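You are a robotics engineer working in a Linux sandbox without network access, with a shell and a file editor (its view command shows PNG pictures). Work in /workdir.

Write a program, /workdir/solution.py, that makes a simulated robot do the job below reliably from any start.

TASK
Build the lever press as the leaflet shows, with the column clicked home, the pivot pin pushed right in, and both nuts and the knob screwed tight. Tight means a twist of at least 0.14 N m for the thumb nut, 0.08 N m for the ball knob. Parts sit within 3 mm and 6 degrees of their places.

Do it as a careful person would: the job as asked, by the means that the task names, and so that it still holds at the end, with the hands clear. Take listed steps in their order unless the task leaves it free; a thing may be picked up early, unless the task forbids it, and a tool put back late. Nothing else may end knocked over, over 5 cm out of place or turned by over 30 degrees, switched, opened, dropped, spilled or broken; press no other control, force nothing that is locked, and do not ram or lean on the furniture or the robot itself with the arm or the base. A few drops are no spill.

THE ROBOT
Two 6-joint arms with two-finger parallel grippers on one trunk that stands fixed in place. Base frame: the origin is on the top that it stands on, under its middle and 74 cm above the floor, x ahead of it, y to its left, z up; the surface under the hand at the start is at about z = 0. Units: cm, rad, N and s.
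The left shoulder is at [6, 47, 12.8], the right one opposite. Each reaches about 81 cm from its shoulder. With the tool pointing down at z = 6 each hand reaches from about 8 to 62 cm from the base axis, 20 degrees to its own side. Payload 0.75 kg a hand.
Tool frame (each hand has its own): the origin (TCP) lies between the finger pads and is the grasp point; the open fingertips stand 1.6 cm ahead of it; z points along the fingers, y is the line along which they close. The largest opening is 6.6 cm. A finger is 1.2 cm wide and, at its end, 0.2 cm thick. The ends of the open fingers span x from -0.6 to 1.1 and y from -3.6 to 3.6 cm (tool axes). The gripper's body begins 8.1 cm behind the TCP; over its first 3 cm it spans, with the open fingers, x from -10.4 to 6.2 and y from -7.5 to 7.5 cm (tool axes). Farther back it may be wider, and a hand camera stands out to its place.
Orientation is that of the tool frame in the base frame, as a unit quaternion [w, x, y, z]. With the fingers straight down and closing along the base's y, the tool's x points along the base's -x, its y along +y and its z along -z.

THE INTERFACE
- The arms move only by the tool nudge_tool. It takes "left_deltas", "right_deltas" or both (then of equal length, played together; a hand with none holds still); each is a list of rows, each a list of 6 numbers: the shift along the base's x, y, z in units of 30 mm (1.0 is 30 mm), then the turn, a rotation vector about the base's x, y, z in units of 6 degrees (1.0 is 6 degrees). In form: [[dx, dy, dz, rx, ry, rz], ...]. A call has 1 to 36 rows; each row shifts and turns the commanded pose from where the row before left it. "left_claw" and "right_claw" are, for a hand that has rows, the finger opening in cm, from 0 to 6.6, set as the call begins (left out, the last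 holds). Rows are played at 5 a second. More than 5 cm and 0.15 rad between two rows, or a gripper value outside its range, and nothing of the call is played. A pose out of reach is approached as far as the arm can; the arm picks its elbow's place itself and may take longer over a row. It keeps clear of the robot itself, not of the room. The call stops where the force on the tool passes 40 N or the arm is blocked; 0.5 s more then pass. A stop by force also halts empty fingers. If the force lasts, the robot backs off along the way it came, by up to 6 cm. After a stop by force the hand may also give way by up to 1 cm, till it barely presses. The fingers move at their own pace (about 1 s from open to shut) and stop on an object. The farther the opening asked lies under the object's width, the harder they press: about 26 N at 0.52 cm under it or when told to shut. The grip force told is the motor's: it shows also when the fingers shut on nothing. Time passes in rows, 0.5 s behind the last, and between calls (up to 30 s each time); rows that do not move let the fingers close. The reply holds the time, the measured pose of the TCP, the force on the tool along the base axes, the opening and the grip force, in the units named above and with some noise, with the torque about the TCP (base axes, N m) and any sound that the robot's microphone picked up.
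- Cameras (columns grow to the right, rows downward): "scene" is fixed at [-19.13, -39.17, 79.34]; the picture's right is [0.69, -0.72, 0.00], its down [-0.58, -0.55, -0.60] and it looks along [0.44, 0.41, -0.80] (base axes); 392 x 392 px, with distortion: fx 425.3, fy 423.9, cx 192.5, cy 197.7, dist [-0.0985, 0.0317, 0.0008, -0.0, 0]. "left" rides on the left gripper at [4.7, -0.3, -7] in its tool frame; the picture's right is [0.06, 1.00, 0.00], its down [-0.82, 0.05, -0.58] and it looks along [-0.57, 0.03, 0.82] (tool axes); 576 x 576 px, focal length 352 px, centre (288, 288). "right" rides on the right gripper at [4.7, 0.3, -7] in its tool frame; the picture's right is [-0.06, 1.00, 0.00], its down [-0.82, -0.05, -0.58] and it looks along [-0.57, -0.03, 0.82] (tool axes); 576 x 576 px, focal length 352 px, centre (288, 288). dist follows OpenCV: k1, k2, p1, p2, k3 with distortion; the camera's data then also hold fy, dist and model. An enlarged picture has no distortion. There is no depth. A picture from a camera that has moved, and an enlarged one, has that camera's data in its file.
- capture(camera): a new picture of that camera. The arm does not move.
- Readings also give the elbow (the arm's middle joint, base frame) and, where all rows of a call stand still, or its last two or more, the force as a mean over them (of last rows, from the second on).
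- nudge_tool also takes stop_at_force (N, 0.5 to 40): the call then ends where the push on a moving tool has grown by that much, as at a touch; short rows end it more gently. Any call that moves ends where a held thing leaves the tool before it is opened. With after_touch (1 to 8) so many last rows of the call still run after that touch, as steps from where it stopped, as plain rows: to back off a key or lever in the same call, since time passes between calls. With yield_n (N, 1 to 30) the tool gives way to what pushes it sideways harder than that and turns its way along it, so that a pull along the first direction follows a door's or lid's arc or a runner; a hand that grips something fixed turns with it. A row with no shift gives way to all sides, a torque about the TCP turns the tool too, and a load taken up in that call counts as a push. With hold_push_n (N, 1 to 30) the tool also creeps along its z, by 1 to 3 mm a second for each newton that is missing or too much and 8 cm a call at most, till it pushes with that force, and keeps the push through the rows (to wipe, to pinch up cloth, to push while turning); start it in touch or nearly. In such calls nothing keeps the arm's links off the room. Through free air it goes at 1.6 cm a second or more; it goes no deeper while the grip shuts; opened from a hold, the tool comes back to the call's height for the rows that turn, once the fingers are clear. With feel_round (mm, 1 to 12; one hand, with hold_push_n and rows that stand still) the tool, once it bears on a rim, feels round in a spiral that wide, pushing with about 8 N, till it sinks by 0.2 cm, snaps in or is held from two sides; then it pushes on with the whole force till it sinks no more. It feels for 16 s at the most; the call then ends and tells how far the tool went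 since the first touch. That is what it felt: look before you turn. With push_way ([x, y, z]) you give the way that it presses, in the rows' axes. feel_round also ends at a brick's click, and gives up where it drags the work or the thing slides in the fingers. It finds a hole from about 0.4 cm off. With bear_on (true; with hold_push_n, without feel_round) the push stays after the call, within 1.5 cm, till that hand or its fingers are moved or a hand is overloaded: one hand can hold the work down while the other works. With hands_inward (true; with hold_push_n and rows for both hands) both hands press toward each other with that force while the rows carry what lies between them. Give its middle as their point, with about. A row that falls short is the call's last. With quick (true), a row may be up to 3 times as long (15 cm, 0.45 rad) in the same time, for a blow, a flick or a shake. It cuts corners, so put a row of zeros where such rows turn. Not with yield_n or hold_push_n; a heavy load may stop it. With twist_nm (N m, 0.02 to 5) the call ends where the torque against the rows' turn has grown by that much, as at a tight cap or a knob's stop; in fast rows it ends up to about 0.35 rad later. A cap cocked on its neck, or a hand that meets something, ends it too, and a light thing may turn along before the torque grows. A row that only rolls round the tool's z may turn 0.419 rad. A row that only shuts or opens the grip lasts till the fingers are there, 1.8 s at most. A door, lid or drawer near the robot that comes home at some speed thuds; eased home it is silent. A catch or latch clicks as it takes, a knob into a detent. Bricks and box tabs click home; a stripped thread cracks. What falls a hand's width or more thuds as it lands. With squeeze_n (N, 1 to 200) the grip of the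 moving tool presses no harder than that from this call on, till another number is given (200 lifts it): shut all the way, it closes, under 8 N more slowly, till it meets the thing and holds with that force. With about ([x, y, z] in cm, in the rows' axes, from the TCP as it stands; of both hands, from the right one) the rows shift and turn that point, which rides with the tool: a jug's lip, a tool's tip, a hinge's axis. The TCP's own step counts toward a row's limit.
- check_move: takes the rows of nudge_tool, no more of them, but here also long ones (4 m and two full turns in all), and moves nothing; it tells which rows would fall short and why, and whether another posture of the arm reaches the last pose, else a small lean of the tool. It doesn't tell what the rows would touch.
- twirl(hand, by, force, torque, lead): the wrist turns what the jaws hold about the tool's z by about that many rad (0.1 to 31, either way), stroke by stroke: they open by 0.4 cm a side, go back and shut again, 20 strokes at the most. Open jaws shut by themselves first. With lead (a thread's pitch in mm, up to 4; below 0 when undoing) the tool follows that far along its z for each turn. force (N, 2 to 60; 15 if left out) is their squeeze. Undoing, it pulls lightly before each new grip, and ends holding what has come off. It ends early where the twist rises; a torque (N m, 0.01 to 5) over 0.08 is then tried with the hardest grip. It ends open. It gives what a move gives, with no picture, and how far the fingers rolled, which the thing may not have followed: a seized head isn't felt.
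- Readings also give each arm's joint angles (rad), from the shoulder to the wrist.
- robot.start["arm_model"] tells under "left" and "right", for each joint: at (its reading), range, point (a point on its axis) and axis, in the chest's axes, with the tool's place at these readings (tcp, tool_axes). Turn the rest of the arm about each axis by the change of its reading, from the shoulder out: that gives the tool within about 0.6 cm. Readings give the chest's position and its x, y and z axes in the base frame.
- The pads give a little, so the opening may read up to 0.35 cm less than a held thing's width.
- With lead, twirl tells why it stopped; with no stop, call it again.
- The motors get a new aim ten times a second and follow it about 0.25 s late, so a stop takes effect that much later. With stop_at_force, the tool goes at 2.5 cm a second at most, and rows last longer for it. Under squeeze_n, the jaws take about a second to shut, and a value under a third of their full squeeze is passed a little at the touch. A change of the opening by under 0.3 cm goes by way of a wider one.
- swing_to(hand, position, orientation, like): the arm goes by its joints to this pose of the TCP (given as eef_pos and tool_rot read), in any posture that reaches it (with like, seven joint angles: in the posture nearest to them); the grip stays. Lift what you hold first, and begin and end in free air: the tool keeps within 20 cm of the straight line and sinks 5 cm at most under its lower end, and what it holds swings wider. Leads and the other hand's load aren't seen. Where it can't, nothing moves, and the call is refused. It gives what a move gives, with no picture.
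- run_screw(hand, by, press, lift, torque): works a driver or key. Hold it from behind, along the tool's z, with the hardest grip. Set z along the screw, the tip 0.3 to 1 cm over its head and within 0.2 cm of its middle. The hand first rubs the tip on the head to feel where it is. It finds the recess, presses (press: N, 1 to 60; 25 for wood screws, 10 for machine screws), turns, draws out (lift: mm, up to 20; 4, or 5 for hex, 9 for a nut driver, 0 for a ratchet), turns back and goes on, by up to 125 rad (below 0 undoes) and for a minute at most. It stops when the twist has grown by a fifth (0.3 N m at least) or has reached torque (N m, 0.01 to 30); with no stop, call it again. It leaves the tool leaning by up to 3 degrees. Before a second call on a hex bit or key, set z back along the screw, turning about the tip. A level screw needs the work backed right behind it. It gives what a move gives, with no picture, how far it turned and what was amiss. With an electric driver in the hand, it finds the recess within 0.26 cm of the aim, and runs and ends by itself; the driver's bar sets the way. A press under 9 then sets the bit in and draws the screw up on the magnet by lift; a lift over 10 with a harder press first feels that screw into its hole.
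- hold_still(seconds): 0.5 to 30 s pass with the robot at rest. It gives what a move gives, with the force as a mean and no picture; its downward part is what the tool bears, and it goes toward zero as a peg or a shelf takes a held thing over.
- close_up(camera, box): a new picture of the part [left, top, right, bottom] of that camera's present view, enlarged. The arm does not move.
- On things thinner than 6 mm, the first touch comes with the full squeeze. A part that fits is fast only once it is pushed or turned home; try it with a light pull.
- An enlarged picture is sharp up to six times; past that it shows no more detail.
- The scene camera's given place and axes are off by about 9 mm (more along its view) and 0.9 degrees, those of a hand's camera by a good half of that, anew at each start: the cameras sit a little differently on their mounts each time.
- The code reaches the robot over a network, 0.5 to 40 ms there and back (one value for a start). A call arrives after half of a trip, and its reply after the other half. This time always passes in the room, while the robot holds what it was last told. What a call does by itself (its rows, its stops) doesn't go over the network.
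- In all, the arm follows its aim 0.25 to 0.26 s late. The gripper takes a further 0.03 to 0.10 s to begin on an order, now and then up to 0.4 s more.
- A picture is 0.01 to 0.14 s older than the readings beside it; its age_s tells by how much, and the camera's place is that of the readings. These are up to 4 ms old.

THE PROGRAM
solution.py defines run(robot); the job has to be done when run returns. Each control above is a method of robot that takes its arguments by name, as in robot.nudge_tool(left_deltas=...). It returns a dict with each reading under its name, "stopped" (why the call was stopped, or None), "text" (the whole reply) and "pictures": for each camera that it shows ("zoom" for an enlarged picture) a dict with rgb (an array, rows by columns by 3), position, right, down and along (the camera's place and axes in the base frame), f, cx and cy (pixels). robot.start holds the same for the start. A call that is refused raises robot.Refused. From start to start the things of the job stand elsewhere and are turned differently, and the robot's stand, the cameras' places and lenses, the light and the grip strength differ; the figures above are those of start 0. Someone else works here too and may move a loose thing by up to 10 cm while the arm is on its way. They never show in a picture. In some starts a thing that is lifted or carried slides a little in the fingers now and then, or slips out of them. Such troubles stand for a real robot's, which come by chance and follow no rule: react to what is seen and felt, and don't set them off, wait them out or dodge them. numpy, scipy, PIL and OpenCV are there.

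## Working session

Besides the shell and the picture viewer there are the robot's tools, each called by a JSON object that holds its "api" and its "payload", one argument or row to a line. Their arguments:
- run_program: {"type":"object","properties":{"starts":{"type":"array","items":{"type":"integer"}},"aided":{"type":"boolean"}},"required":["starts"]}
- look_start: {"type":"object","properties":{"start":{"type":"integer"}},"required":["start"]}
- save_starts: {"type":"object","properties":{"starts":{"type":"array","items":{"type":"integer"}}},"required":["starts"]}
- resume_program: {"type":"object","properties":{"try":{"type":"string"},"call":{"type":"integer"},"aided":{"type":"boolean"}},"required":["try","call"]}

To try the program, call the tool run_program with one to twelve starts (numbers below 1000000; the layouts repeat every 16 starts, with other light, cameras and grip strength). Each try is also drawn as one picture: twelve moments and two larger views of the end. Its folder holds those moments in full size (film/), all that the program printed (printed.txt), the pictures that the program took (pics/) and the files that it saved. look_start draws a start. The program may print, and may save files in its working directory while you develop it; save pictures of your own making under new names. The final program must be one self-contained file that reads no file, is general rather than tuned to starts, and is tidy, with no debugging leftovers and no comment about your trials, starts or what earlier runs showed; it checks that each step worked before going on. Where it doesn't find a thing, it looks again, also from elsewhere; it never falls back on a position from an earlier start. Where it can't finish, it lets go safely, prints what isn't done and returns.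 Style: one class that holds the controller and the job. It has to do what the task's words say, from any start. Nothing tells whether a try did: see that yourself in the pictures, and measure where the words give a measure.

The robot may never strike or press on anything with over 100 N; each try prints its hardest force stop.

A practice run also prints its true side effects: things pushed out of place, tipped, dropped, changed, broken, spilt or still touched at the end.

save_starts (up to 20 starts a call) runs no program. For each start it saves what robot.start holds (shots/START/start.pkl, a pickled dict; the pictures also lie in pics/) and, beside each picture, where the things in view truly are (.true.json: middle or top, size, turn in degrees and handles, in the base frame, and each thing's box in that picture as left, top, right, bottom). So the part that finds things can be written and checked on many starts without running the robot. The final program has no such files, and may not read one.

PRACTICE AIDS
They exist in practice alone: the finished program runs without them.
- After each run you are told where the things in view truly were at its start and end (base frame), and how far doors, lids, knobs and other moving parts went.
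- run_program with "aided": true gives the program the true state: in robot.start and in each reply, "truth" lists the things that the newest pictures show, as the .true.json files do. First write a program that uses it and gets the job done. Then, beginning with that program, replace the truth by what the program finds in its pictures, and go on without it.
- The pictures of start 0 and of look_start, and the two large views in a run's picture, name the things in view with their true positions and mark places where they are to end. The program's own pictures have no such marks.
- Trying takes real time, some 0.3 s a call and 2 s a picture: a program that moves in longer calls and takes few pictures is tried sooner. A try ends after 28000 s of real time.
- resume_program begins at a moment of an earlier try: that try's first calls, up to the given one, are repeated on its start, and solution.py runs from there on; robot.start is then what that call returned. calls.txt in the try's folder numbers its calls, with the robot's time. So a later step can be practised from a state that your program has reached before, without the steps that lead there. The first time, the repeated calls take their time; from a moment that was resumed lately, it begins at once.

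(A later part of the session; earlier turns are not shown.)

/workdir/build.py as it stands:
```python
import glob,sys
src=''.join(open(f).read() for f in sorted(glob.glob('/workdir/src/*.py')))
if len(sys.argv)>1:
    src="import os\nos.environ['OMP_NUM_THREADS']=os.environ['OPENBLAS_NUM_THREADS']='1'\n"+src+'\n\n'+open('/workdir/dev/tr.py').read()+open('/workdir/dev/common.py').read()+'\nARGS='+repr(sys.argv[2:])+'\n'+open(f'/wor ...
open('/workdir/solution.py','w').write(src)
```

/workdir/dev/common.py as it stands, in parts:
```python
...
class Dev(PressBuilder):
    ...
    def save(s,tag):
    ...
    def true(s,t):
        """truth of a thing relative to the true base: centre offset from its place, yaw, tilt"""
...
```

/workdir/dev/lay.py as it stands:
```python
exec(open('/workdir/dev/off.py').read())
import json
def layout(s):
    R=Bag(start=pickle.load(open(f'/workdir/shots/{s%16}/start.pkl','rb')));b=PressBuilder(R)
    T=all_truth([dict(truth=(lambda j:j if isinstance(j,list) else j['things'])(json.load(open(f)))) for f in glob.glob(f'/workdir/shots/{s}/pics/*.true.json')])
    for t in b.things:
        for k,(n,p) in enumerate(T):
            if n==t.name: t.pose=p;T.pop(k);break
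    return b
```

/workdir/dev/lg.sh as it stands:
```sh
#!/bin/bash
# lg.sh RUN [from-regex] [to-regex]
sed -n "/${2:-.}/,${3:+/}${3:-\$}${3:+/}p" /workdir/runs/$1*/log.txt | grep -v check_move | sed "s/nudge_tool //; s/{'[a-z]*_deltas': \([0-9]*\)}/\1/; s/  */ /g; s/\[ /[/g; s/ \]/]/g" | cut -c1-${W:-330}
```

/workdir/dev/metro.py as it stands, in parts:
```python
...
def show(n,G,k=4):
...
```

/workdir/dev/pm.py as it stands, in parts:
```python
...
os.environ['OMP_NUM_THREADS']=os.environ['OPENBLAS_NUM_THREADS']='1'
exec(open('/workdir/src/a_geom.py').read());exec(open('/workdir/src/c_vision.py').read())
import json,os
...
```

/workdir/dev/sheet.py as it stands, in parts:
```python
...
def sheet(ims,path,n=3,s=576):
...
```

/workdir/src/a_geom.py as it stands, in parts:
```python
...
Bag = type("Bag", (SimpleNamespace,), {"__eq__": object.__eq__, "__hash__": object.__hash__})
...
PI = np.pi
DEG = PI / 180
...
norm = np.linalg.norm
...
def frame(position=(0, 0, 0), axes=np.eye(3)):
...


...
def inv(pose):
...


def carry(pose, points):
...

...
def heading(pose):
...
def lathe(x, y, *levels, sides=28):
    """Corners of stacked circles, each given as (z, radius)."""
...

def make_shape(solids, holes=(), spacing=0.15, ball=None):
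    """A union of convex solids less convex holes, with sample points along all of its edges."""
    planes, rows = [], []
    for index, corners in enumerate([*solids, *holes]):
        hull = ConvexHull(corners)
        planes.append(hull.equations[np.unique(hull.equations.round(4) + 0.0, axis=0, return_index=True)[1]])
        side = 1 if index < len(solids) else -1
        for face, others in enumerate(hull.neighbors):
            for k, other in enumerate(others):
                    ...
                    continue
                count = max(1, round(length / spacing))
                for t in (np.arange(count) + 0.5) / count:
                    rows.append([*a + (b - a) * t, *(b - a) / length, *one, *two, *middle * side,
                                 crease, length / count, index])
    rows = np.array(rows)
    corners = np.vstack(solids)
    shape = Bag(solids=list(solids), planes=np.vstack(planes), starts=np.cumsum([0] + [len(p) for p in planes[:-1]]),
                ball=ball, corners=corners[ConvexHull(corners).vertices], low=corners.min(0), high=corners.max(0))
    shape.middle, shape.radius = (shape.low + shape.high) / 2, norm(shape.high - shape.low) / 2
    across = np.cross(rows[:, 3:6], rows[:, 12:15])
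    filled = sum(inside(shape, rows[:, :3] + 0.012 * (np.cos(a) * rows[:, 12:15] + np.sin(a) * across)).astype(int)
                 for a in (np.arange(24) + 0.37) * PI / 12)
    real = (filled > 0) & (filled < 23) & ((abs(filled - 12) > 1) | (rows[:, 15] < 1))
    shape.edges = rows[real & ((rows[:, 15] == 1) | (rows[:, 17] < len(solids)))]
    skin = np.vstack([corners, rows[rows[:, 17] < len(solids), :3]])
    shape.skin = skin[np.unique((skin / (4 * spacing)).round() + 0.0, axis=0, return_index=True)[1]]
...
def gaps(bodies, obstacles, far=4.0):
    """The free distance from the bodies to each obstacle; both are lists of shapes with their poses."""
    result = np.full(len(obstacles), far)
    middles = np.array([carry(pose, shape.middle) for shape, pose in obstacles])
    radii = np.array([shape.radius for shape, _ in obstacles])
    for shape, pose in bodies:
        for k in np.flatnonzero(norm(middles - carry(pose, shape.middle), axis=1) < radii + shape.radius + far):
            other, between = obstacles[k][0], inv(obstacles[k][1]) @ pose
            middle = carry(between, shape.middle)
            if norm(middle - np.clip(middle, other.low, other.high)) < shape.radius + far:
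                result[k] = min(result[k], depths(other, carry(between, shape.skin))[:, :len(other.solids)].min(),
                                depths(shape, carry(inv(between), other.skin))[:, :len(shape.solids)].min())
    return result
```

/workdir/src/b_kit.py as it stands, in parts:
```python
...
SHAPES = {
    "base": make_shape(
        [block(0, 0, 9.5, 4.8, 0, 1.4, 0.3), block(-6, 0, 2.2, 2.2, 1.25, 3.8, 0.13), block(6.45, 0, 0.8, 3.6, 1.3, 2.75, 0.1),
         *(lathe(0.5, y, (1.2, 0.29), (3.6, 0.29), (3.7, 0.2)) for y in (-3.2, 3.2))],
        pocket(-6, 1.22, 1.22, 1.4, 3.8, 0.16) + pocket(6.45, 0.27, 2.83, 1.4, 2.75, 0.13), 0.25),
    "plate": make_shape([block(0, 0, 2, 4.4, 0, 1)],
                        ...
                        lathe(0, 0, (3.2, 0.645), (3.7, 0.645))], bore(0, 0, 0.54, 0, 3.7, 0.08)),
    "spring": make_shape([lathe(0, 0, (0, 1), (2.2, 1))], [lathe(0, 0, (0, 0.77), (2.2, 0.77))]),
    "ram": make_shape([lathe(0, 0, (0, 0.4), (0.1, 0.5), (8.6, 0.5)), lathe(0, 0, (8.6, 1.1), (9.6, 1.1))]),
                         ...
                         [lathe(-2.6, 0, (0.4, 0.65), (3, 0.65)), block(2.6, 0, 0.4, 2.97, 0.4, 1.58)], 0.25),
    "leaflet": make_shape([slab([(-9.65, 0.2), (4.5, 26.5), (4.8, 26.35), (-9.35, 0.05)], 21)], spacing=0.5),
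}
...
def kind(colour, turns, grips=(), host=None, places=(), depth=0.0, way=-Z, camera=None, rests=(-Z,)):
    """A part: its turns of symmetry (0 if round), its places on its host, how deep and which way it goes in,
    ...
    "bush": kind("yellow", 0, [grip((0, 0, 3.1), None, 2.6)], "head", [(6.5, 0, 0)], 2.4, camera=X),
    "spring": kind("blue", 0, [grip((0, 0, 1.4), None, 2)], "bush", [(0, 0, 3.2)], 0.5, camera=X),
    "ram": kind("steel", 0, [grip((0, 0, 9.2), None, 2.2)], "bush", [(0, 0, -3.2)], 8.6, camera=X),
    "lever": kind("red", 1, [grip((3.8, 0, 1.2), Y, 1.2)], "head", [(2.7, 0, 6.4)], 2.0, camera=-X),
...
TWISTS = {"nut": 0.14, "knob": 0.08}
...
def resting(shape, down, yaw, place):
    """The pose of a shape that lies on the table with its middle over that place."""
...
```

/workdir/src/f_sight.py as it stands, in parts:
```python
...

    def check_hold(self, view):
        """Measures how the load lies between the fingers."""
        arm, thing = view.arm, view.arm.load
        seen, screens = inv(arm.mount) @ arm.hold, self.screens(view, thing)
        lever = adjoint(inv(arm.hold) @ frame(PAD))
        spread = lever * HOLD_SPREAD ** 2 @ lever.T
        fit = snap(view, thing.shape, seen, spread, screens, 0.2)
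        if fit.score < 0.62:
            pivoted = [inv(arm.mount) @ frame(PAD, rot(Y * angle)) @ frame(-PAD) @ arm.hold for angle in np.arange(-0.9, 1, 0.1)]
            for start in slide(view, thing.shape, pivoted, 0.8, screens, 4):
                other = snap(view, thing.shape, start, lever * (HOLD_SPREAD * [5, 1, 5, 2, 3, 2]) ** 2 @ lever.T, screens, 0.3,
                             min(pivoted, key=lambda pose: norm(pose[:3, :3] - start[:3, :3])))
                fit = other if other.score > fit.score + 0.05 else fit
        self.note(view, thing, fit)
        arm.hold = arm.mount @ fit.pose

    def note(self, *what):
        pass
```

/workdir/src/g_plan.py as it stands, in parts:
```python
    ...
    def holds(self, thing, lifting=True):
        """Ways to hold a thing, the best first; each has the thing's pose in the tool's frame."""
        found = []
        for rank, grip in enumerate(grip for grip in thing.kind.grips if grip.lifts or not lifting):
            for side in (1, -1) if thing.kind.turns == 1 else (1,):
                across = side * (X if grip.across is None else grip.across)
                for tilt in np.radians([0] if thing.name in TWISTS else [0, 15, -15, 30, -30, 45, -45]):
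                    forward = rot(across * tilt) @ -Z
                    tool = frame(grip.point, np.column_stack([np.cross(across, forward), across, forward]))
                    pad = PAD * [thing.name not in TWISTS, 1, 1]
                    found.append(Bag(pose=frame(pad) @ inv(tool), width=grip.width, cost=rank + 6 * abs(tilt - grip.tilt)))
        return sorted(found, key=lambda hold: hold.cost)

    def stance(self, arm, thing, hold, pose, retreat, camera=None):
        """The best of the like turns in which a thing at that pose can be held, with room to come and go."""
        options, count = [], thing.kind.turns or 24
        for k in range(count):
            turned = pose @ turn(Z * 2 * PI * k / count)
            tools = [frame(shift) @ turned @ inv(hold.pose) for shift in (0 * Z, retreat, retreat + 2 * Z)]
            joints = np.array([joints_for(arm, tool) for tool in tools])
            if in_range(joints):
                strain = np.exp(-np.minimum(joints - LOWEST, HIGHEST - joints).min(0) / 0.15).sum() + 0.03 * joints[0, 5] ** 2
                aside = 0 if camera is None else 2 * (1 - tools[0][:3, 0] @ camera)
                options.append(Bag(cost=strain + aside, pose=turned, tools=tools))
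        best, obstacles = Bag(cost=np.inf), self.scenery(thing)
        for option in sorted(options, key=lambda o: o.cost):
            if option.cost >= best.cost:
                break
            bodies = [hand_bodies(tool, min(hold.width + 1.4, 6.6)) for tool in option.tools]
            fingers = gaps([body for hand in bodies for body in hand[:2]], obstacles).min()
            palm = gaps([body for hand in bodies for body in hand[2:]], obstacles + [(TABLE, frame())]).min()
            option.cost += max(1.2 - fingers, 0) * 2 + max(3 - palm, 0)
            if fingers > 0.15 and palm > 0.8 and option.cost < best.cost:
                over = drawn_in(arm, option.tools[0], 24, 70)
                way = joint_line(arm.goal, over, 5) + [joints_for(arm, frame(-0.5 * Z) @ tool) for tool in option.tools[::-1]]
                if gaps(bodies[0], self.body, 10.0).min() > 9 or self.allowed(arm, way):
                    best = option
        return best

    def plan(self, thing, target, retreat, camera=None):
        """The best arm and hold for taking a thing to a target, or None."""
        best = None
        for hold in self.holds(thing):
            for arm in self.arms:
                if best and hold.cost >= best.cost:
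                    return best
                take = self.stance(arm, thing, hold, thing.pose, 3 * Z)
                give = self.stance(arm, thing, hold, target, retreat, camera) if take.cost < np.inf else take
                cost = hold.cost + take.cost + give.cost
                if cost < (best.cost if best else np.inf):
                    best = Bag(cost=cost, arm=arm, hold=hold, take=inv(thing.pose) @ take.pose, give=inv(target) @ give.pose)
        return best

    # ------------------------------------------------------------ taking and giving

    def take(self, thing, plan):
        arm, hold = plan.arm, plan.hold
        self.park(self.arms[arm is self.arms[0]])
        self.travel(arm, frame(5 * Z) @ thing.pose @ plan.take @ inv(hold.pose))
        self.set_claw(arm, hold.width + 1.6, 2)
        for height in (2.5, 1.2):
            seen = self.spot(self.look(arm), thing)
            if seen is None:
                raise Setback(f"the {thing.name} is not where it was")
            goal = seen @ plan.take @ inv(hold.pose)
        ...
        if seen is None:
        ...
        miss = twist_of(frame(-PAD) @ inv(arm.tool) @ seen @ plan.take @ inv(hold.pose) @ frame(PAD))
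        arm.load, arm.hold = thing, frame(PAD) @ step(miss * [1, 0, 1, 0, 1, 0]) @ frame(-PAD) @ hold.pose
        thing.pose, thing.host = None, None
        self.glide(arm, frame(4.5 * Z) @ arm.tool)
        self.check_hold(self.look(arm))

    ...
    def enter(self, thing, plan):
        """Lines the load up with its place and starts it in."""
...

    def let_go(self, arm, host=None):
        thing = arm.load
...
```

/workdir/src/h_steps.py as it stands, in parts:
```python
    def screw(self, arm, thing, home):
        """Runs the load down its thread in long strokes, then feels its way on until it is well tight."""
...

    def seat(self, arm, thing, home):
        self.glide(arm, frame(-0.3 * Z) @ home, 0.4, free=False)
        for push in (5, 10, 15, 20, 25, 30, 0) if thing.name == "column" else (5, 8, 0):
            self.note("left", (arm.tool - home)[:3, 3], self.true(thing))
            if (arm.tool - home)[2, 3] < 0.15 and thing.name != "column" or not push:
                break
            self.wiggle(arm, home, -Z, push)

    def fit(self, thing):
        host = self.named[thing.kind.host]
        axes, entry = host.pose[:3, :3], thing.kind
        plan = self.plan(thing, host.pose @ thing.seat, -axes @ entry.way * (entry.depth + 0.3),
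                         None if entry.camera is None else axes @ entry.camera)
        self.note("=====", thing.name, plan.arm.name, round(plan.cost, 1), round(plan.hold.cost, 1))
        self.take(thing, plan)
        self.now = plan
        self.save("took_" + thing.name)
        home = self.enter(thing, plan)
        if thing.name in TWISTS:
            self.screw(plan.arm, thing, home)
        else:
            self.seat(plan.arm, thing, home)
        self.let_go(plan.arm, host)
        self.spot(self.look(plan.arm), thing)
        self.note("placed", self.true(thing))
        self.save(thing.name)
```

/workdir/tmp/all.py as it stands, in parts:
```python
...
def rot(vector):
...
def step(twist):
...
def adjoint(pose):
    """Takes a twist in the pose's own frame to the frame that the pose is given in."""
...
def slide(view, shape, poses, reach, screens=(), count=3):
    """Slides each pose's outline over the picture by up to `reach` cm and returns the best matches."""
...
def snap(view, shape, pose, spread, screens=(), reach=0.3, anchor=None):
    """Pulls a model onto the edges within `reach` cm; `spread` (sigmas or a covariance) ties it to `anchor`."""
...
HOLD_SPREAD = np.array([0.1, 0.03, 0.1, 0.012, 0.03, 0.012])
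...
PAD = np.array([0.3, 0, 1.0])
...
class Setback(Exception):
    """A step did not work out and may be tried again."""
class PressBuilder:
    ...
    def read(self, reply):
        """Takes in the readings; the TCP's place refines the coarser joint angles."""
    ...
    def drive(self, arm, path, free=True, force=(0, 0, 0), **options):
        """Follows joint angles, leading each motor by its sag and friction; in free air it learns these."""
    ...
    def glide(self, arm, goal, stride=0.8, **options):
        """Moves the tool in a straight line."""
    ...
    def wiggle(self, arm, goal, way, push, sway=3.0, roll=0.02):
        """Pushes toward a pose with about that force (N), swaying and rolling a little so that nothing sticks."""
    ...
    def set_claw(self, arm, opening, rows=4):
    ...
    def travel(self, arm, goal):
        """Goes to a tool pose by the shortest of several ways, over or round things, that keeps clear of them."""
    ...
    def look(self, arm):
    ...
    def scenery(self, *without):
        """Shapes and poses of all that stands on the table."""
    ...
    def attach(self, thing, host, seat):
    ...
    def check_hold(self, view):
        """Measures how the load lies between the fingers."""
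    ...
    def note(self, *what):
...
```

```bash
cd /workdir && python3 - <<'E'
p='src/a_geom.py';s=open(p).read()
s=s.replace("def make_shape(solids, holes=(), spacing=0.15, ball=None):","def make_shape(solids, holes=(), spacing=0.15, ball=None, berth=0.0):")
s=s.replace("ball=ball, corners=","ball=ball, berth=berth, corners=")
s=s.replace('''    result = np.full(len(obstacles), far)
    middles = np.array([carry(pose, shape.middle) for shape, pose in obstacles])
    radii = np.array([shape.radius for shape, _ in obstacles])
''','''    middles = np.array([carry(pose, shape.middle) for shape, pose in obstacles])
    radii, berths = np.array([(shape.radius, shape.berth) for shape, _ in obstacles]).T
    result = far + berths
''')
s=s.replace("< radii + shape.radius + far):","< radii + shape.radius + result):").replace("< shape.radius + far:","< shape.radius + result[k]:")
s=s.replace('''[:, :len(shape.solids)].min())
    return result''','''[:, :len(shape.solids)].min())
    return result - berths''')
open(p,'w').write(s)
p='src/b_kit.py';s=open(p).read()
s=s.replace("21)], spacing=0.5)","21)], spacing=0.5, berth=1.5)")
open(p,'w').write(s)
p='src/g_plan.py';s=open(p).read()
s=s.replace("[0, 15, -15, 30, -30, 45, -45]","[0, 8, -8, 16, -16, 30, -30, 45, -45]")
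s=s.replace("option.cost += max(1.2 - fingers, 0) * 2 + max(3 - palm, 0)","option.cost += max(1.2 - fingers, 0) * 2 + max(2 - palm, 0) * 2")
s=s.replace("palm > 0.8","palm > 0.5")
a=s.index('    def plan(');b=s.index('    # ------------------------------------------------------------ taking')
s=s[:a]+'''    def grips_at(self, thing, pose, among, retreat=3 * Z, camera=None, bound=np.inf):
        """Those of the grips that also serve at this pose, each with the turn that it needs there; the best first."""
        found = []
        for grip in among:
            if grip.cost < bound:
                stance = self.stance(grip.arm, thing, grip.hold, pose, retreat, camera)
                if grip.cost + stance.cost < bound:
                    found.append(Bag(arm=grip.arm, hold=grip.hold, cost=grip.cost + stance.cost,
                                     turns=[*grip.turns, inv(pose) @ stance.pose]))
        return sorted(found, key=lambda grip: grip.cost)

    def clearings(self, thing):
        """Free places on the table, well apart; those with room and between the arms come first."""
        obstacles, found = self.scenery(thing), []
        disc = make_shape([lathe(0, 0, *((z, norm((thing.shape.high - thing.shape.middle)[:2])) for z in (0.5, 8)), sides=12)], spacing=0.6)
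        places = [np.array([x, y, 0.0]) for x in range(8, 42, 3) for y in range(-30, 31, 3)]
        rooms = [gaps([(disc, frame(place))], obstacles).min() for place in places]
        costs = [max(norm(place - arm.shoulder) for arm in self.arms) - 3 * room for place, room in zip(places, rooms)]
        for k in np.argsort(costs):
            if rooms[k] > 0.8 and all(norm(places[k] - other) > 5 for other in found):
                found.append(places[k])
        return found

    def plan(self, thing):
        """The best grip for taking a thing to its place or, where that serves better, first to a free spot."""
        host, entry = self.named[thing.kind.host], thing.kind
        axes = host.pose[:3, :3]
        place = dict(pose=host.pose @ thing.seat, retreat=-axes @ entry.way * (entry.depth + 0.3),
                     camera=None if entry.camera is None else axes @ entry.camera)
        grips = [Bag(arm=arm, hold=hold, cost=hold.cost, turns=[]) for hold in self.holds(thing) for arm in self.arms]
        takes, gives = self.grips_at(thing, thing.pose, grips), self.grips_at(thing, among=grips, **place)
        best = (self.grips_at(thing, among=takes, **place) or [Bag(cost=np.inf)])[0]
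        best.stop = None
        for count, spot in enumerate(self.clearings(thing)[:14] if takes and gives else []):
            extra = 2 + 0.5 * count
            for yaw in np.arange(0, 2 * PI / entry.turns, PI / 6) if entry.turns else [0]:
                stop = resting(thing.shape, -Z, yaw, spot)
                for second in self.grips_at(thing, stop, gives[:5], bound=best.cost - extra - takes[0].cost)[:1]:
                    for first in self.grips_at(thing, stop, takes[:5], bound=best.cost - extra - second.cost)[:1]:
                        best = first
                        best.cost, best.stop = first.cost + second.cost + extra, stop
        if best.cost == np.inf:
            raise Setback(f"there is no grip that takes the {thing.name} to its place")
        best.take, best.give = best.turns
        return best

'''+s[b:]
a=s.index('    def let_go(')
s=s[:a]+'''    def let_go(self, arm):
        thing, arm.load = arm.load, None
        thing.pose, thing.down = arm.tool @ arm.hold, -Z
        arm.goal, arm.sense = arm.joints, np.zeros(6)
        self.drive(arm, [arm.joints], free=False)
        self.set_claw(arm, arm.opening + 1.4)
        self.glide(arm, frame(4.5 * Z) @ arm.tool, 0.6)

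    def put_down(self, arm, pose):
        thing = arm.load
        self.travel(arm, frame(3 * Z) @ pose @ inv(arm.hold))
        self.check_hold(self.look(arm))
        self.glide(arm, frame(1.2 * Z) @ pose @ inv(arm.hold), 0.5)
        self.glide(arm, frame(-0.3 * Z) @ pose @ inv(arm.hold), 0.3, free=False)
        self.let_go(arm)
        thing.pose = pose
        self.spot(self.look(arm), thing)
'''
open(p,'w').write(s)
p='src/h_steps.py';s=open(p).read()
a=s.index('    def seat(')
s=s[:a]+'''    def seat(self, arm, thing, home):
        way = self.named[thing.kind.host].pose[:3, :3] @ thing.kind.way
        self.glide(arm, frame(0.3 * way) @ home, 0.4, free=False)
        for push in (5, 8, 11, 0):
            self.note("left", (arm.tool - home)[:3, 3], self.true(thing))
            if (home - arm.tool)[:3, 3] @ way < 0.15 or not push:
                break
            self.wiggle(arm, home, way, push)

    def fit(self, thing):
        while True:
            plan = self.plan(thing)
            self.note("=====", thing.name, plan.arm.name, round(plan.cost, 1), round(plan.hold.cost, 1), plan.stop is not None and plan.stop[:2, 3])
            self.take(thing, plan)
            if plan.stop is None:
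                break
            self.put_down(plan.arm, plan.stop @ plan.give)
        self.now = plan
        self.save("took_" + thing.name)
        home = self.enter(thing, plan)
        if thing.name in TWISTS:
            self.screw(plan.arm, thing, home)
        else:
            self.seat(plan.arm, thing, home)
        self.let_go(plan.arm)
        self.attach(thing, self.named[thing.kind.host], thing.seat)
        self.spot(self.look(plan.arm), thing)
        self.note("placed", self.true(thing))
        self.save(thing.name)
'''
open(p,'w').write(s)
E
cat > dev/pl.py <<'E'
exec(open('/workdir/dev/lay.py').read())
for s in map(int,sys.argv[1:]):
    b=layout(s);b.allowed=lambda *a:True;out=[];t0=time.time()
    B=b.named['base'].pose
    for t in b.things:
        if not t.kind.host: continue
        if t.pose is None: out.append(t.name+'?')
        else:
            try: p=b.plan(t);out.append(t.name+':%s%s%.1f/%.1f'%(p.arm.name[0],'' if p.stop is None else '>',p.cost,p.hold.cost))
            except Setback: out.append(t.name+':--')
        b.attach(t,b.named[t.kind.host],t.seat)
    print(s,B[:2,3],round(heading(B)/DEG),' '.join(out),round(time.time()-t0))
E
python3 dev/pl.py 0 1 2 3 4 5 6 7 & python3 dev/pl.py 8 9 10 11 12 13 14 15; wait;python3 build.py t1 031:head 8 9 10 11 12 13
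```

```text
8 [24.8 -3.5] -140 plate:l>11.7/4.7 nut:l2.1/0.0 nut:-- nest:l2.0/0.0 guard:r2.3/0.0 column:l0.4/0.0 head:l>3.5/0.0 bush:r4.8/0.0 spring:r1.6/0.0 ram:r2.0/0.8 lever:r3.0/0.0 pin:r2.3/0.1 knob:r0.3/0.0 5
9 [20.3 -5.6] 30 plate:l2.3/0.0 nut:l>7.5/0.0 nut:l4.8/0.0 nest:l2.8/0.0 guard:r2.2/0.0 column:l>2.2/0.0 head:l>2.7/0.0 bush:r5.5/1.7 spring:r1.7/0.0 ram:r1.4/0.0 lever:r1.5/0.0 pin:r1.9/0.1 knob:-- 5
10 [16.  10.4] -112 plate:l2.1/0.0 nut:l2.0/0.0 nut:l3.6/0.0 nest:l1.8/0.0 guard:r2.3/0.0 column:l0.1/0.0 head:l0.1/0.0 bush:l5.0/0.0 spring:l2.8/0.8 ram:r>3.4/0.0 lever:r>3.5/0.0 pin:r>4.2/0.1 knob:r>2.6/0.0 5
11 [ 22.9 -13.6] 76 plate:l>4.2/0.0 nut:l>4.0/0.0 nut:l>3.9/0.0 nest:l>3.9/0.0 guard:r2.2/0.0 column:l>2.1/0.0 head:l>2.2/0.0 bush:l5.9/3.1 spring:r2.5/0.8 ram:r1.6/0.0 lever:r1.6/0.0 pin:r3.6/1.6 knob:r2.7/0.0 5
12 [30.7  0.9] -57 plate:l2.3/0.0 nut:l2.0/0.0 nut:l2.0/0.0 nest:l5.6/0.8 guard:r2.3/0.0 column:l0.1/0.0 head:l0.6/0.0 bush:r5.3/1.7 spring:r2.5/0.8 ram:r4.7/3.1 lever:r4.3/1.7 pin:r4.3/2.4 knob:-- 4
13 [25.4  3.1] 92 plate:l2.1/0.0 nut:l1.9/0.0 nut:l2.6/0.0 nest:l1.8/0.0 guard:r>4.1/0.0 column:l5.7/3.1 head:l1.7/0.8 bush:r6.3/0.8 spring:r>3.5/0.0 ram:r>4.2/0.0 lever:r3.7/1.7 pin:r2.1/0.1 knob? 4
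14 [15.7 -0.8] -110 plate:l2.2/0.0 nut:l1.9/0.0 nut:l2.2/0.0 nest:l1.9/0.0 guard:r2.2/0.0 column:l0.1/0.0 head:l>6.2/3.1 bush:r4.8/0.0 spring:r1.4/0.0 ram:r2.0/0.8 lever:r>4.2/0.0 pin:r>15.4/6.3 knob:r0.4/0.0 5
15 [37.1 -3.3] -96 plate:l>6.3/0.0 nut:l>4.0/0.0 nut:l>4.1/0.0 nest:r2.0/0.0 guard:r2.2/0.0 column:l1.3/0.8 head:l3.7/3.1 bush:r5.4/3.1 spring:r2.2/0.8 ram:r3.8/1.7 lever:r>5.5/0.0 pin:r5.7/3.2 knob:r0.7/0.0 3
0 [24.8  2.8] 65 plate:l6.2/0.8 nut:l2.0/0.0 nut:l2.6/0.0 nest:l1.8/0.0 guard:r>4.2/0.0 column:l0.5/0.0 head:l>3.3/0.0 bush:l6.6/3.1 spring:l4.3/0.8 ram:r>4.3/0.0 lever:r3.9/1.7 pin:r2.1/0.1 knob:r>3.1/0.0 6
1 [33.9 -7.1] 176 plate:l>4.4/0.0 nut:l>4.0/0.0 nut:l>3.9/0.0 nest:r3.1/0.8 guard:r2.7/0.0 column:l>2.6/0.0 head:l>3.2/0.0 bush:r4.8/0.0 spring:r3.3/1.7 ram:r2.5/0.8 lever:r1.7/0.0 pin:r2.5/0.1 knob:-- 4
2 [ 38.7 -14.4] 178 plate:r2.1/0.0 nut:l>3.9/0.0 nut:l>3.9/0.0 nest:r2.3/0.0 guard:r2.1/0.0 column:l>3.7/0.8 head:l>2.6/0.0 bush:r4.8/0.0 spring? ram:r1.6/0.0 lever:r1.7/0.0 pin:r2.0/0.1 knob:r0.5/0.0 3
3 [26.6  3. ] 35 plate:l2.1/0.0 nut:l1.9/0.0 nut? nest:l1.8/0.0 guard:r>4.1/0.0 column:l0.3/0.0 head:l0.6/0.0 bush:r6.3/0.8 spring:r4.1/0.8 ram:r>5.2/0.0 lever:r4.2/1.7 pin:r2.4/0.7 knob:r>5.0/0.0 5
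4 [19.5  4.4] 36 plate:l4.9/0.8 nut:l1.9/0.0 nut? nest:l6.1/0.8 guard:r4.7/1.7 column:l0.2/0.0 head:l>3.0/0.0 bush:l5.3/0.0 spring:r>3.8/0.0 ram:r>4.5/0.0 lever:r4.4/1.7 pin:r2.4/0.7 knob:r>2.7/0.0 5
5 [30.  0.] 142 plate:l2.2/0.0 nut:l2.0/0.0 nut:l2.3/0.0 nest:l2.3/0.0 guard:r2.4/0.0 column:l>2.5/0.0 head:l2.7/1.7 bush:r5.9/0.0 spring:r2.5/0.0 ram:r>5.3/0.0 lever:r>5.5/0.0 pin:r>8.9/0.1 knob:r>3.1/0.0 4
6 [20.5 -0.4] -158 plate:l3.2/0.0 nut:l1.9/0.0 nut:l4.9/0.0 nest:l1.9/0.0 guard:r2.1/0.0 column:l0.2/0.0 head:l0.6/0.0 bush:l4.9/0.0 spring:r1.4/0.0 ram:r2.4/0.8 lever:r1.8/0.0 pin:r2.3/0.1 knob:r0.4/0.0 5
7 [24.2 -1.9] 52 plate:l2.1/0.0 nut:l2.1/0.0 nut:l2.1/0.0 nest:l1.9/0.0 guard:r3.2/0.0 column:l1.9/0.8 head:l2.6/1.7 bush:r6.3/0.0 spring:r2.3/0.0 ram:r3.1/0.8 lever:r1.9/0.0 pin:r1.9/0.1 knob:r>3.4/0.0 5
```

{"api": "resume_program", "payload": {
  "try": "031_start7",
  "call": 422,
  "aided": true
}}

```text
start 7: the program crashed; ended at 812 s after 70 calls; force stops 0; side effects: pr spring is still touched; picture: runs/032_start7/film.png
truly, at the start (base frame, cm): press base middle [24.2, -1.9, 1.9], turned 52.0 degrees; die plate middle [39.5, 14.0, 0.5], turned -87.0 degrees; brass nest middle [40.4, 41.8, 1.2], turned 10.0 degrees; press head middle [15.2, 19.1, 4.4], turned -93.0 degrees; guide bush middle [51.7, -27.4, 1.9], turned 160.0 degrees; return spring middle [37.4, -4.2, 1.1], turned 124.0 degrees; steel ram middle [42.6, -15.5, 5.2], turned -74.0 degrees; finger guard middle [44.1, -20.5, 3.4], turned -74.0 degrees; red lever middle [31.9, -22.7, 1.6], turned -88.0 degrees; pivot pin middle [21.4, -28.6, 0.9], turned -114.0 degrees; thumb nut middle [24.5, 26.5, 0.7], turned 48.0 degrees; thumb nut middle [13.2, 31.8,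 0.7], turned -160.0 degrees; square column middle [43.3, 27.5, 5.6], turned -95.0 degrees; ball knob middle [41.7, -44.3, 1.4], turned 52.0 degrees; wooden holder middle [43.3, -18.0, 1.5], turned -74.0 degrees; leaflet middle [60.2, 1.5, 13.3], turned -88.0 degrees
truly, at the end (base frame, cm): press base middle [24.1, -1.8, 1.9], turned 53.0 degrees; die plate middle [24.4, -1.3, 1.9], turned -127.0 degrees; brass nest middle [24.5, -1.4, 2.6], turned -127.0 degrees; press head middle [22.5, -3.9, 14.8], turned 53.0 degrees; guide bush middle [24.4, -1.4, 12.2], turned 139.0 degrees; return spring middle [24.6, -1.1, 16.2], turned -48.0 degrees; steel ram middle [42.6, -15.4, 5.2], turned -74.0 degrees; finger guard middle [28.0, 3.3, 4.4], turned -128.0 degrees; red lever middle [31.9, -22.7, 1.6], turned -88.0 degrees; pivot pin middle [21.4, -28.6, 0.9], turned -114.0 degrees; thumb nut middle [21.9, 0.5, 3.1], turned 157.0 degrees; thumb nut middle [27.0, -3.3, 3.1], turned 180.0 degrees; square column middle [20.5, -6.6, 7.0], turned 53.0 degrees; wooden holder middle [43.3, -17.9, 1.5], turned -74.0 degrees; leaflet middle [60.2, 1.5, 13.3], turned -88.0 degrees
Traceback (most recent call last):
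  File "solution.py", line 1397, in run
    for k in ARGS[1:]: b.fit(b.things[int(k)])
                       ~~~~~^^^^^^^^^^^^^^^^^^
  File "solution.py", line 1295, in fit
    home = self.enter(thing, plan)
  File "solution.py", line 1222, in enter
    home = self.sight(thing, plan)
  File "solution.py", line 1212, in sight
    raise Setback(f"the {host.name} is not where it was")
<run_path>.Setback: the bush is not where it was
```

```bash
cd /workdir; dev/lg.sh 032 | grep -v "^ #.* [0-9]* $" | cut -c1-170
```

```text
 ===== bush right 7.3 1.7 False
 fit#428 bush 0.67 len 28 [0.06 -0.11 -0.12] [0.07 0.02 0.14]
 fit#430 bush 0.69 len 28 [0.01 -0.02 -0.16] [0.08 0. -0.12]
 fit#434 bush 0.74 len 27 [-0.02 0.02 -0.16] [0.22 0.04 -0.17]
 fit#437 bush held 0.77 len 26 [-0.02 -0.05 -0.01] [-0.49 0.27 0.01]
CHECKPOINT took_bush 437
 fit#442 bush held 0.70 len 26 [-0. 0. 0.04] [-0.04 0.12 0.03]
 fit#442 head 0.71 len 38 [-0.15 -0.17 0.07] [0.39 0.79 0.11]
 fit#444 bush held 0.71 len 26 [0.01 0.01 -0.01] [0.15 -0.3 0.02]
 fit#444 head 0.74 len 42 [-0.1 0.01 0.06] [0.16 0.88 -0.02]
 settled [-0.02 0.02 2.6]
 entered [0.01 0.07 1.85] TRUE [-0. 0. 1.75] yaw 84 tilt 1 z [12.2, 15.9] base [24.1, -1.8] 53 0
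 left [0.01 0.13 0.13] TRUE [0.08 0.06 0.05] yaw 85 tilt 1 z [10.4, 14.2] base [24.1, -1.8] 53 0
 fit#458 bush 0.76 len 28 [0.03 0.05 -0.08] [0.38 0.52 -0.26]
 placed TRUE [-0. 0. -0.05] yaw 86 tilt 1 z [10.3, 14.0] base [24.1, -1.8] 53 0
CHECKPOINT bush 458
 ===== spring right 2.6 0.0 False
 fit#464 spring 0.68 len 17 [0.02 -0.17 -0.49] [0. -0.09 -0.08]
 fit#466 spring 0.63 len 17 [0.02 -0. -0.44] [0.26 -0.24 -1.8]
 fit#469 spring 0.61 len 16 [-0.07 -0.08 -0.24] [-0.06 -0.01 -4.13]
 fit#472 spring held 0.63 len 15 [-0.01 -0.18 -0.1] [-3.76 0.44 -0.01]
CHECKPOINT took_spring 472
 fit#477 spring held 0.69 len 15 [-0.01 -0.2 -0.12] [-3.4 -0.15 -0.02]
 fit#477 bush 0.61 len 18 [-0.02 -0.05 0.05] [-0.13 0.68 0.16]
 fit#479 spring held 0.67 len 15 [0.01 -0.12 -0.06] [-2.38 -0.15 0.01]
 fit#479 bush 0.54 len 13 [-0.02 -0.01 -0.08] [-0.11 0.24 0.45]
 settled [-0.14 -0.03 0.95]
 entered [0.01 0.29 0.2] TRUE [0.52 0.14 0.5] yaw -101 tilt 10 z [14.0, 16.5] base [24.1, -1.8] 53 0
 entered [0.07 0.25 0.16] TRUE [0.58 0.06 0.5] yaw -101 tilt 10 z [13.9, 16.5] base [24.1, -1.8] 53 0
 entered [0.09 0.21 0.15] TRUE [0.5 0. 0.5] yaw -101 tilt 10 z [13.9, 16.5] base [24.1, -1.8] 53 0
 fit#492 spring held 0.65 len 15 [0.01 0. 0.01] [-0.12 -0.16 0.]
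 fit#492 bush 0.35 len 12 [-0.37 0.07 0.36] [0.02 0.41 0.16]
```

```bash
cd /workdir && ls runs/032*/pics | head -30; cat dev/sheet.py; cat > dev/vz.py <<'E'
# vz.py RUN n1 n2 ... : zoomed crops of overlays round the drawn points
import sys,glob;sys.path.insert(0,'/workdir/dev')
from sheet import *
d=sorted(glob.glob(f'/workdir/runs/{sys.argv[1]}*'))[-1];L=[]
for n in sys.argv[2:]:
    im=cv2.imread(f'{d}/v{int(n):04d}.jpg')[...,::-1].astype(int)
    m=((im[...,2]>200)&(abs(im[...,0]-im[...,1])>90));ys,xs=np.nonzero(m)
    c=np.array([xs.min()+xs.max(),ys.min()+ys.max()])/2;r=max(np.ptp(xs),np.ptp(ys))*.65+15
    L.append(cv2.resize(cv2.getRectSubPix(im.astype(np.uint8),(int(2*r),)*2,tuple(c)),(480,480),interpolation=cv2.INTER_CUBIC))
sheet(L,'/workdir/tmp/a.png',min(len(L),3),480)
E
python3 dev/vz.py 032 466 472 479
```

```text
477_left.json
477_left.png
483_right.json
483_right.png
485_right.json
485_right.png
489_right.json
489_right.png
492_right.json
492_right.png
497_right.json
497_right.png
500_right.json
500_right.png
514_right.json
514_right.png
520_right.json
520_right.png
523_right.json
523_right.png
526_right.json
526_right.png
529_right.json
529_right.png
534_right.json
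534_right.png
536_right.json
536_right.png
550_right.json
550_right.png
import pickle,numpy as np,cv2,sys
def sheet(ims,path,n=3,s=576):
    ims=[cv2.resize(i,(s,s),interpolation=cv2.INTER_AREA) for i in ims]
    while len(ims)%n: ims.append(np.zeros_like(ims[0]))
    cv2.imwrite(path,np.vstack([np.hstack(ims[i:i+n]) for i in range(0,len(ims),n)])[...,::-1])
def gam(im,g=0.7): return (255*(im/255.)**g).astype(np.uint8)
import glob
def load(s):
    V=[]
    for f in sorted(glob.glob(f'/workdir/data/s{s}/v*.pkl')): V+=pickle.load(open(f,'rb'))
    return V,pickle.load(open(f'/workdir/data/s{s}/truth.pkl','rb'))
def dec(p):
    p=dict(p)
    if p['rgb'].ndim<3: p['rgb']=cv2.imdecode(p['rgb'],1)
    return p
```

View /workdir/tmp/a.png

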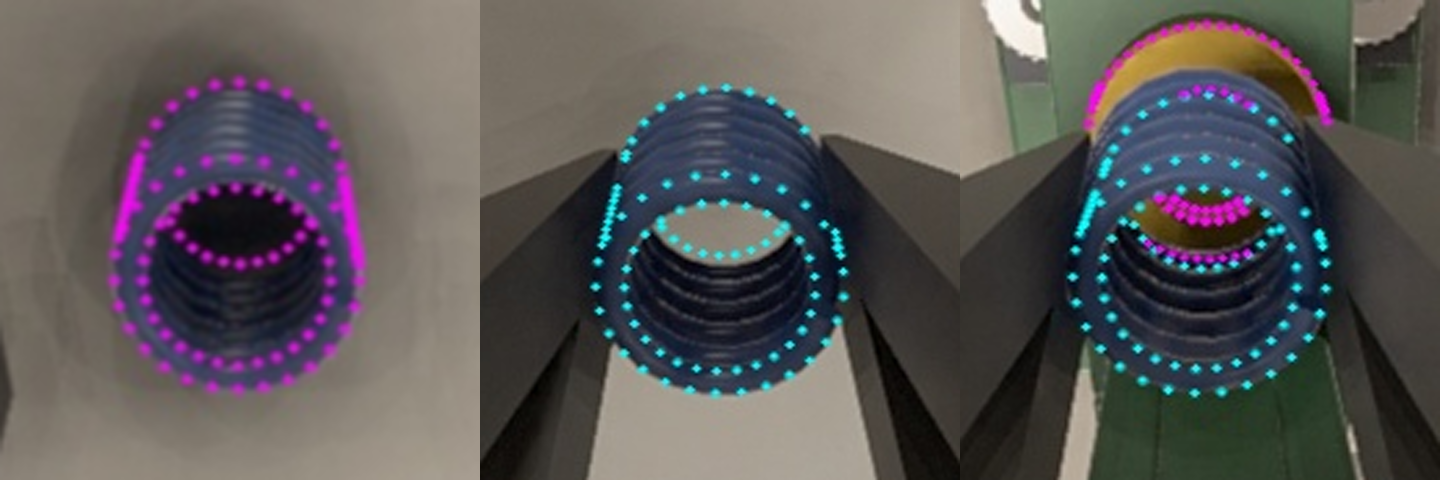

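```bash
cd /workdir && cat > dev/t3.py <<'E'
def run(robot):
    b=Dev(robot,'032','bush');t=b.named['spring'];p=b.plan(t);a=p.arm
    b.take(t,p)
    q=b.robot.close_up(camera=a.name,box=[200,150,380,330])['pictures']['zoom']
    cv2.imwrite('spring.png',np.asarray(q['rgb'])[...,::-1]);q=dict(q);pickle.dump(q,open('spring.pkl','wb'));b.now=p;b.save('took')
E
python3 build.py t3
```

```text
(no output)
```

{"api": "resume_program", "payload": {
  "try": "032_start7",
  "call": 458,
  "aided": true
}}

```text
start 7: the program ran to its end; ended at 772 s after 15 calls; force stops 0; side effects: pr spring is still touched; picture: runs/033_start7/film.png
truly, at the start (base frame, cm): press base middle [24.2, -1.9, 1.9], turned 52.0 degrees; die plate middle [39.5, 14.0, 0.5], turned -87.0 degrees; brass nest middle [40.4, 41.8, 1.2], turned 10.0 degrees; press head middle [15.2, 19.1, 4.4], turned -93.0 degrees; guide bush middle [51.7, -27.4, 1.9], turned 160.0 degrees; return spring middle [37.4, -4.2, 1.1], turned 124.0 degrees; steel ram middle [42.6, -15.5, 5.2], turned -74.0 degrees; finger guard middle [44.1, -20.5, 3.4], turned -74.0 degrees; red lever middle [31.9, -22.7, 1.6], turned -88.0 degrees; pivot pin middle [21.4, -28.6, 0.9], turned -114.0 degrees; thumb nut middle [24.5, 26.5, 0.7], turned 48.0 degrees; thumb nut middle [13.2, 31.8, 0.7], turned -160.0 degrees; square column middle [43.3, 27.5, 5.6], turned -95.0 degrees; ball knob middle [41.7, -44.3, 1.4], turned 52.0 degrees; wooden holder middle [43.3, -18.0, 1.5], turned -74.0 degrees; leaflet middle [60.2, 1.5, 13.3], turned -88.0 degrees
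truly, at the end (base frame, cm): press base middle [24.1, -1.8, 1.9], turned 53.0 degrees; die plate middle [24.4, -1.3, 1.9], turned -127.0 degrees; brass nest middle [24.5, -1.4, 2.6], turned -127.0 degrees; press head middle [22.5, -3.9, 14.8], turned 53.0 degrees; guide bush middle [24.4, -1.4, 12.2], turned 139.0 degrees; return spring middle [37.4, -4.2, 5.5], turned 124.0 degrees; steel ram middle [42.6, -15.4, 5.2], turned -74.0 degrees; finger guard middle [28.0, 3.3, 4.4], turned -128.0 degrees; red lever middle [31.9, -22.7, 1.6], turned -88.0 degrees; pivot pin middle [21.4, -28.6, 0.9], turned -114.0 degrees; thumb nut middle [21.9, 0.5, 3.1], turned 157.0 degrees; thumb nut middle [27.0, -3.3, 3.1], turned 180.0 degrees; square column middle [20.5, -6.6, 7.0], turned 53.0 degrees; wooden holder middle [43.3, -17.9, 1.5], turned -74.0 degrees; leaflet middle [60.2, 1.5, 13.3], turned -88.0 degrees
```

View /workdir/runs/033_start7/spring.png

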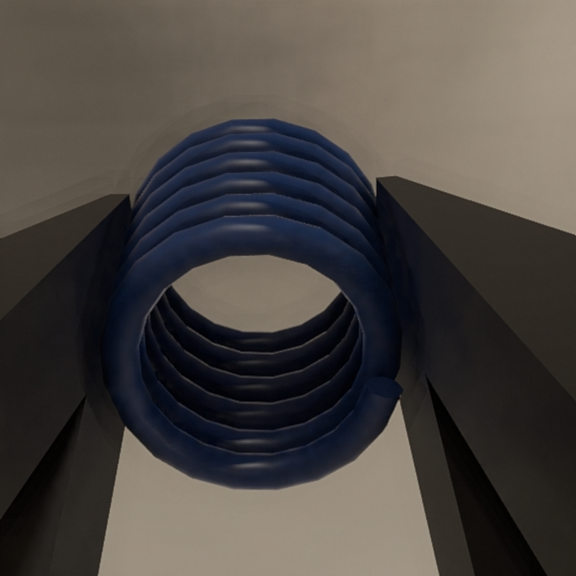

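```bash
cd /workdir && python3 - <<'E'
p='src/b_kit.py';s=open(p).read()
s=s.replace('make_shape([lathe(0, 0, (0, 1), (2.2, 1))], [lathe(0, 0, (0, 0.77), (2.2, 0.77))])','make_shape([lathe(0, 0, (0.21, 0.98), (1.99, 0.98))], [lathe(0, 0, (0.21, 0.745), (1.99, 0.745))])')
s=s.replace('''berth=1.5),
}
''','''berth=1.5),
}
SHAPES["spring"].corners = lathe(0, 0, (0, 1), (2.2, 1))  # It rests on its wire ends, beyond the rims that show.
''')
s=s.replace('"bush", [(0, 0, 3.2)]','"head", [(6.5, 0, 3.2)]').replace('"bush", [(0, 0, -3.2)]','"head", [(6.5, 0, -3.2)]')
open(p,'w').write(s)
p='src/f_sight.py';s=open(p).read()
a=s.index('    def check_hold(');b=s.index('    def note(')
s=s[:a]+'''    def check_hold(self, view):
        """Measures how the load lies between the fingers: as it was grasped, unless it has plainly slid."""
        arm, thing = view.arm, view.arm.load
        back, screens = inv(arm.mount), self.screens(view, thing)
        lever = adjoint(inv(arm.hold) @ frame(PAD))
        fit = snap(view, thing.shape, back @ arm.hold, lever * HOLD_SPREAD ** 2 @ lever.T, screens, 0.2, back @ arm.grasp)
        if fit.score < 0.68:
            loose = lever * (HOLD_SPREAD * [5, 1, 5, 2, 3, 2]) ** 2 @ lever.T
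            pivoted = [back @ frame(PAD, rot(Y * angle)) @ frame(-PAD) @ arm.grasp for angle in np.arange(-9, 10) / 10]
            starts = slide(view, thing.shape, pivoted, 1.2, screens) + slide(view, thing.shape, pivoted[9:10], 1.2, screens, 2)
            other = max((snap(view, thing.shape, start, loose, screens, 0.3, min(pivoted, key=lambda p: norm((p - start)[:3, :3])))
                         for start in starts), key=lambda f: f.score, default=fit)
            if other.score > fit.score + 0.07:
                fit, arm.grasp = other, arm.mount @ other.pose
                self.note("SLID", self.true(thing))
        self.note(view, thing, fit)
        arm.hold = arm.mount @ fit.pose

'''+s[b:]
open(p,'w').write(s)
p='src/g_plan.py';s=open(p).read()
s=s.replace('''        arm.load, arm.hold = thing, frame(PAD) @ step(miss * [1, 0, 1, 0, 1, 0]) @ frame(-PAD) @ hold.pose
        thing.pose, thing.host = None, None
''','''        arm.hold = arm.grasp = frame(PAD) @ step(miss * [1, 0, 1, 0, 1, 0]) @ frame(-PAD) @ hold.pose
        arm.load, thing.pose, thing.host = thing, None, None
''')
open(p,'w').write(s)
E
python3 build.py t1 032:bush 9 10 11 12 13
```

```text
(no output)
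```

{"api": "resume_program", "payload": {
  "try": "032_start7",
  "call": 458,
  "aided": true
}}

```text
start 7: the program crashed; ended at 872 s after 80 calls; force stops 1, the hardest at 40 N; side effects: pr ram is still touched; picture: runs/034_start7/film.png
truly, at the start (base frame, cm): press base middle [24.2, -1.9, 1.9], turned 52.0 degrees; die plate middle [39.5, 14.0, 0.5], turned -87.0 degrees; brass nest middle [40.4, 41.8, 1.2], turned 10.0 degrees; press head middle [15.2, 19.1, 4.4], turned -93.0 degrees; guide bush middle [51.7, -27.4, 1.9], turned 160.0 degrees; return spring middle [37.4, -4.2, 1.1], turned 124.0 degrees; steel ram middle [42.6, -15.5, 5.2], turned -74.0 degrees; finger guard middle [44.1, -20.5, 3.4], turned -74.0 degrees; red lever middle [31.9, -22.7, 1.6], turned -88.0 degrees; pivot pin middle [21.4, -28.6, 0.9], turned -114.0 degrees; thumb nut middle [24.5, 26.5, 0.7], turned 48.0 degrees; thumb nut middle [13.2, 31.8, 0.7], turned -160.0 degrees; square column middle [43.3, 27.5, 5.6], turned -95.0 degrees; ball knob middle [41.7, -44.3, 1.4], turned 52.0 degrees; wooden holder middle [43.3, -18.0, 1.5], turned -74.0 degrees; leaflet middle [60.2, 1.5, 13.3], turned -88.0 degrees
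truly, at the end (base frame, cm): press base middle [24.1, -1.8, 1.9], turned 53.0 degrees; die plate middle [24.4, -1.3, 1.9], turned -127.0 degrees; brass nest middle [24.5, -1.4, 2.6], turned -127.0 degrees; press head middle [22.5, -3.9, 14.8], turned 53.0 degrees; guide bush middle [24.4, -1.4, 12.2], turned 139.0 degrees; return spring middle [20.2, -6.4, 13.9], turned -46.0 degrees; steel ram middle [20.5, -6.4, 17.5], turned 126.0 degrees; finger guard middle [28.0, 3.3, 4.4], turned -128.0 degrees; red lever middle [31.9, -22.7, 1.6], turned -88.0 degrees; pivot pin middle [21.4, -28.6, 0.9], turned -114.0 degrees; thumb nut middle [21.9, 0.5, 3.1], turned 157.0 degrees; thumb nut middle [27.0, -3.3, 3.1], turned 180.0 degrees; square column middle [20.5, -6.6, 7.0], turned 53.0 degrees; wooden holder middle [43.3, -17.9, 1.5], turned -74.0 degrees; leaflet middle [60.2, 1.5, 13.3], turned -88.0 degrees
Traceback (most recent call last):
  File "solution.py", line 1400, in run
    for k in ARGS[1:]: b.fit(b.things[int(k)])
                       ~~~~~^^^^^^^^^^^^^^^^^^
  File "solution.py", line 1302, in fit
    self.seat(plan.arm, thing, home)
    ~~~~~~~~~^^^^^^^^^^^^^^^^^^^^^^^
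  File "solution.py", line 1281, in seat
    self.glide(arm, frame(0.3 * way) @ home, 0.4, free=False)
    ~~~~~~~~~~^^^^^^^^^^^^^^^^^^^^^^^^^^^^^^^^^^^^^^^^^^^^^^^
  File "solution.py", line 787, in glide
    self.drive(arm, straight_line(arm, tool_at(arm, arm.goal), goal, stride), **options)
    ~~~~~~~~~~^^^^^^^^^^^^^^^^^^^^^^^^^^^^^^^^^^^^^^^^^^^^^^^^^^^^^^^^^^^^^^^^^^^^^^^^^^
  File "solution.py", line 762, in drive
    self.play(arm, orders + orders[-1:], **options)
    ~~~~~~~~~^^^^^^^^^^^^^^^^^^^^^^^^^^^^^^^^^^^^^^
  File "solution.py", line 735, in play
    raise Setback(f"the {arm.name} arm was stopped: {self.reply['stopped']}")
<run_path>.Setback: the right arm was stopped: stopped in row 19 (right hand): the force on the tool passed its limit at 40 N (the readings are from after the stop); the commanded pose is now the measured one
```

```bash
cd /workdir; dev/lg.sh 034 | grep -v "^ #.* [0-9]* $" | cut -c1-170
```

```text
 ===== spring right 2.6 0.0 False
 fit#470 spring 0.73 len 16 [-0.06 -0.27 0.02] [-0.35 0.18 -0.1]
 fit#472 spring 0.72 len 16 [0.01 0.01 0.03] [0.1 -0.1 -3.49]
 fit#480 spring 0.70 len 16 [-0.02 -0.03 0.08] [0.36 -0.2 -1.13]
 fit#483 spring held 0.72 len 15 [0.02 0. 0.07] [-2.03 -0.06 -0.01]
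CHECKPOINT took_spring 483
 fit#487 spring held 0.75 len 15 [0. 0.01 0.02] [-0.49 0.08 0.01]
 fit#487 head 0.77 len 25 [-0.06 0.02 0.1] [0.22 1.11 -0.01]
 fit#489 spring held 0.71 len 14 [-0.01 -0.02 -0.05] [1.03 0.09 0.01]
 fit#489 head 0.77 len 21 [-0.04 0.01 0.12] [0.26 0.96 -0.09]
 settled [-0.27 0.13 0.88]
 entered [-0.29 0.06 -0.3] TRUE [-0.1 0.29 -0.4] yaw -100 tilt 1 z [13.1, 15.4] base [24.1, -1.8] 53 0
 left [-0.29 0.09 -0.4] TRUE [-0.02 0.35 -0.6] yaw -100 tilt 1 z [13.0, 15.3] base [24.1, -1.8] 53 0
 fit#503 spring 0.60 len 14 [-0. 0.29 -0.23] [0.21 -0.03 0.11]
 placed TRUE [-0.02 0.35 -0.8] yaw -99 tilt 1 z [12.8, 15.1] base [24.1, -1.8] 53 0
CHECKPOINT spring 503
 ===== ram right 2.2 0.0 False
 fit#516 ram 0.72 len 12 [-0.12 0.12 -0.09] [-0.08 0.26 0.18]
 fit#518 ram 0.61 len 12 [-0.05 -0.04 -0.15] [-0.25 0.32 0.18]
 fit#522 ram 0.60 len 13 [-0.01 0.01 -0.09] [0.05 0.23 0.59]
 fit#525 ram held 0.72 len 13 [0.03 0.05 -0.04] [0.38 -0.35 0.03]
CHECKPOINT took_ram 525
 fit#529 ram held 0.73 len 13 [-0.04 -0.02 -0.02] [-0.16 0.35 -0.01]
 fit#529 head 0.68 len 33 [-0.11 -0.24 0.09] [0.13 0.77 -0.33]
 fit#531 ram held 0.73 len 13 [-0.01 -0.01 -0.01] [-0.04 0.08 -0.01]
 fit#531 head 0.69 len 31 [-0. -0.02 0.18] [0.05 0.67 0.06]
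 settled [-0.01 -0.01 9.02]
 entered [-0.14 0.08 7.79] TRUE [0.18 0.25 8.] yaw 73 tilt 1 z [15.2, 24.8] base [24.1, -1.8] 53 0
 #538 r t=872 22 [20.58 -7.35 21.94] F [-3.1 -10. -9.5] w 2.06 32 stops so far: 1, the hardest at 40 N | stopped in row 19 (right hand): the force on the tool passed its 
```

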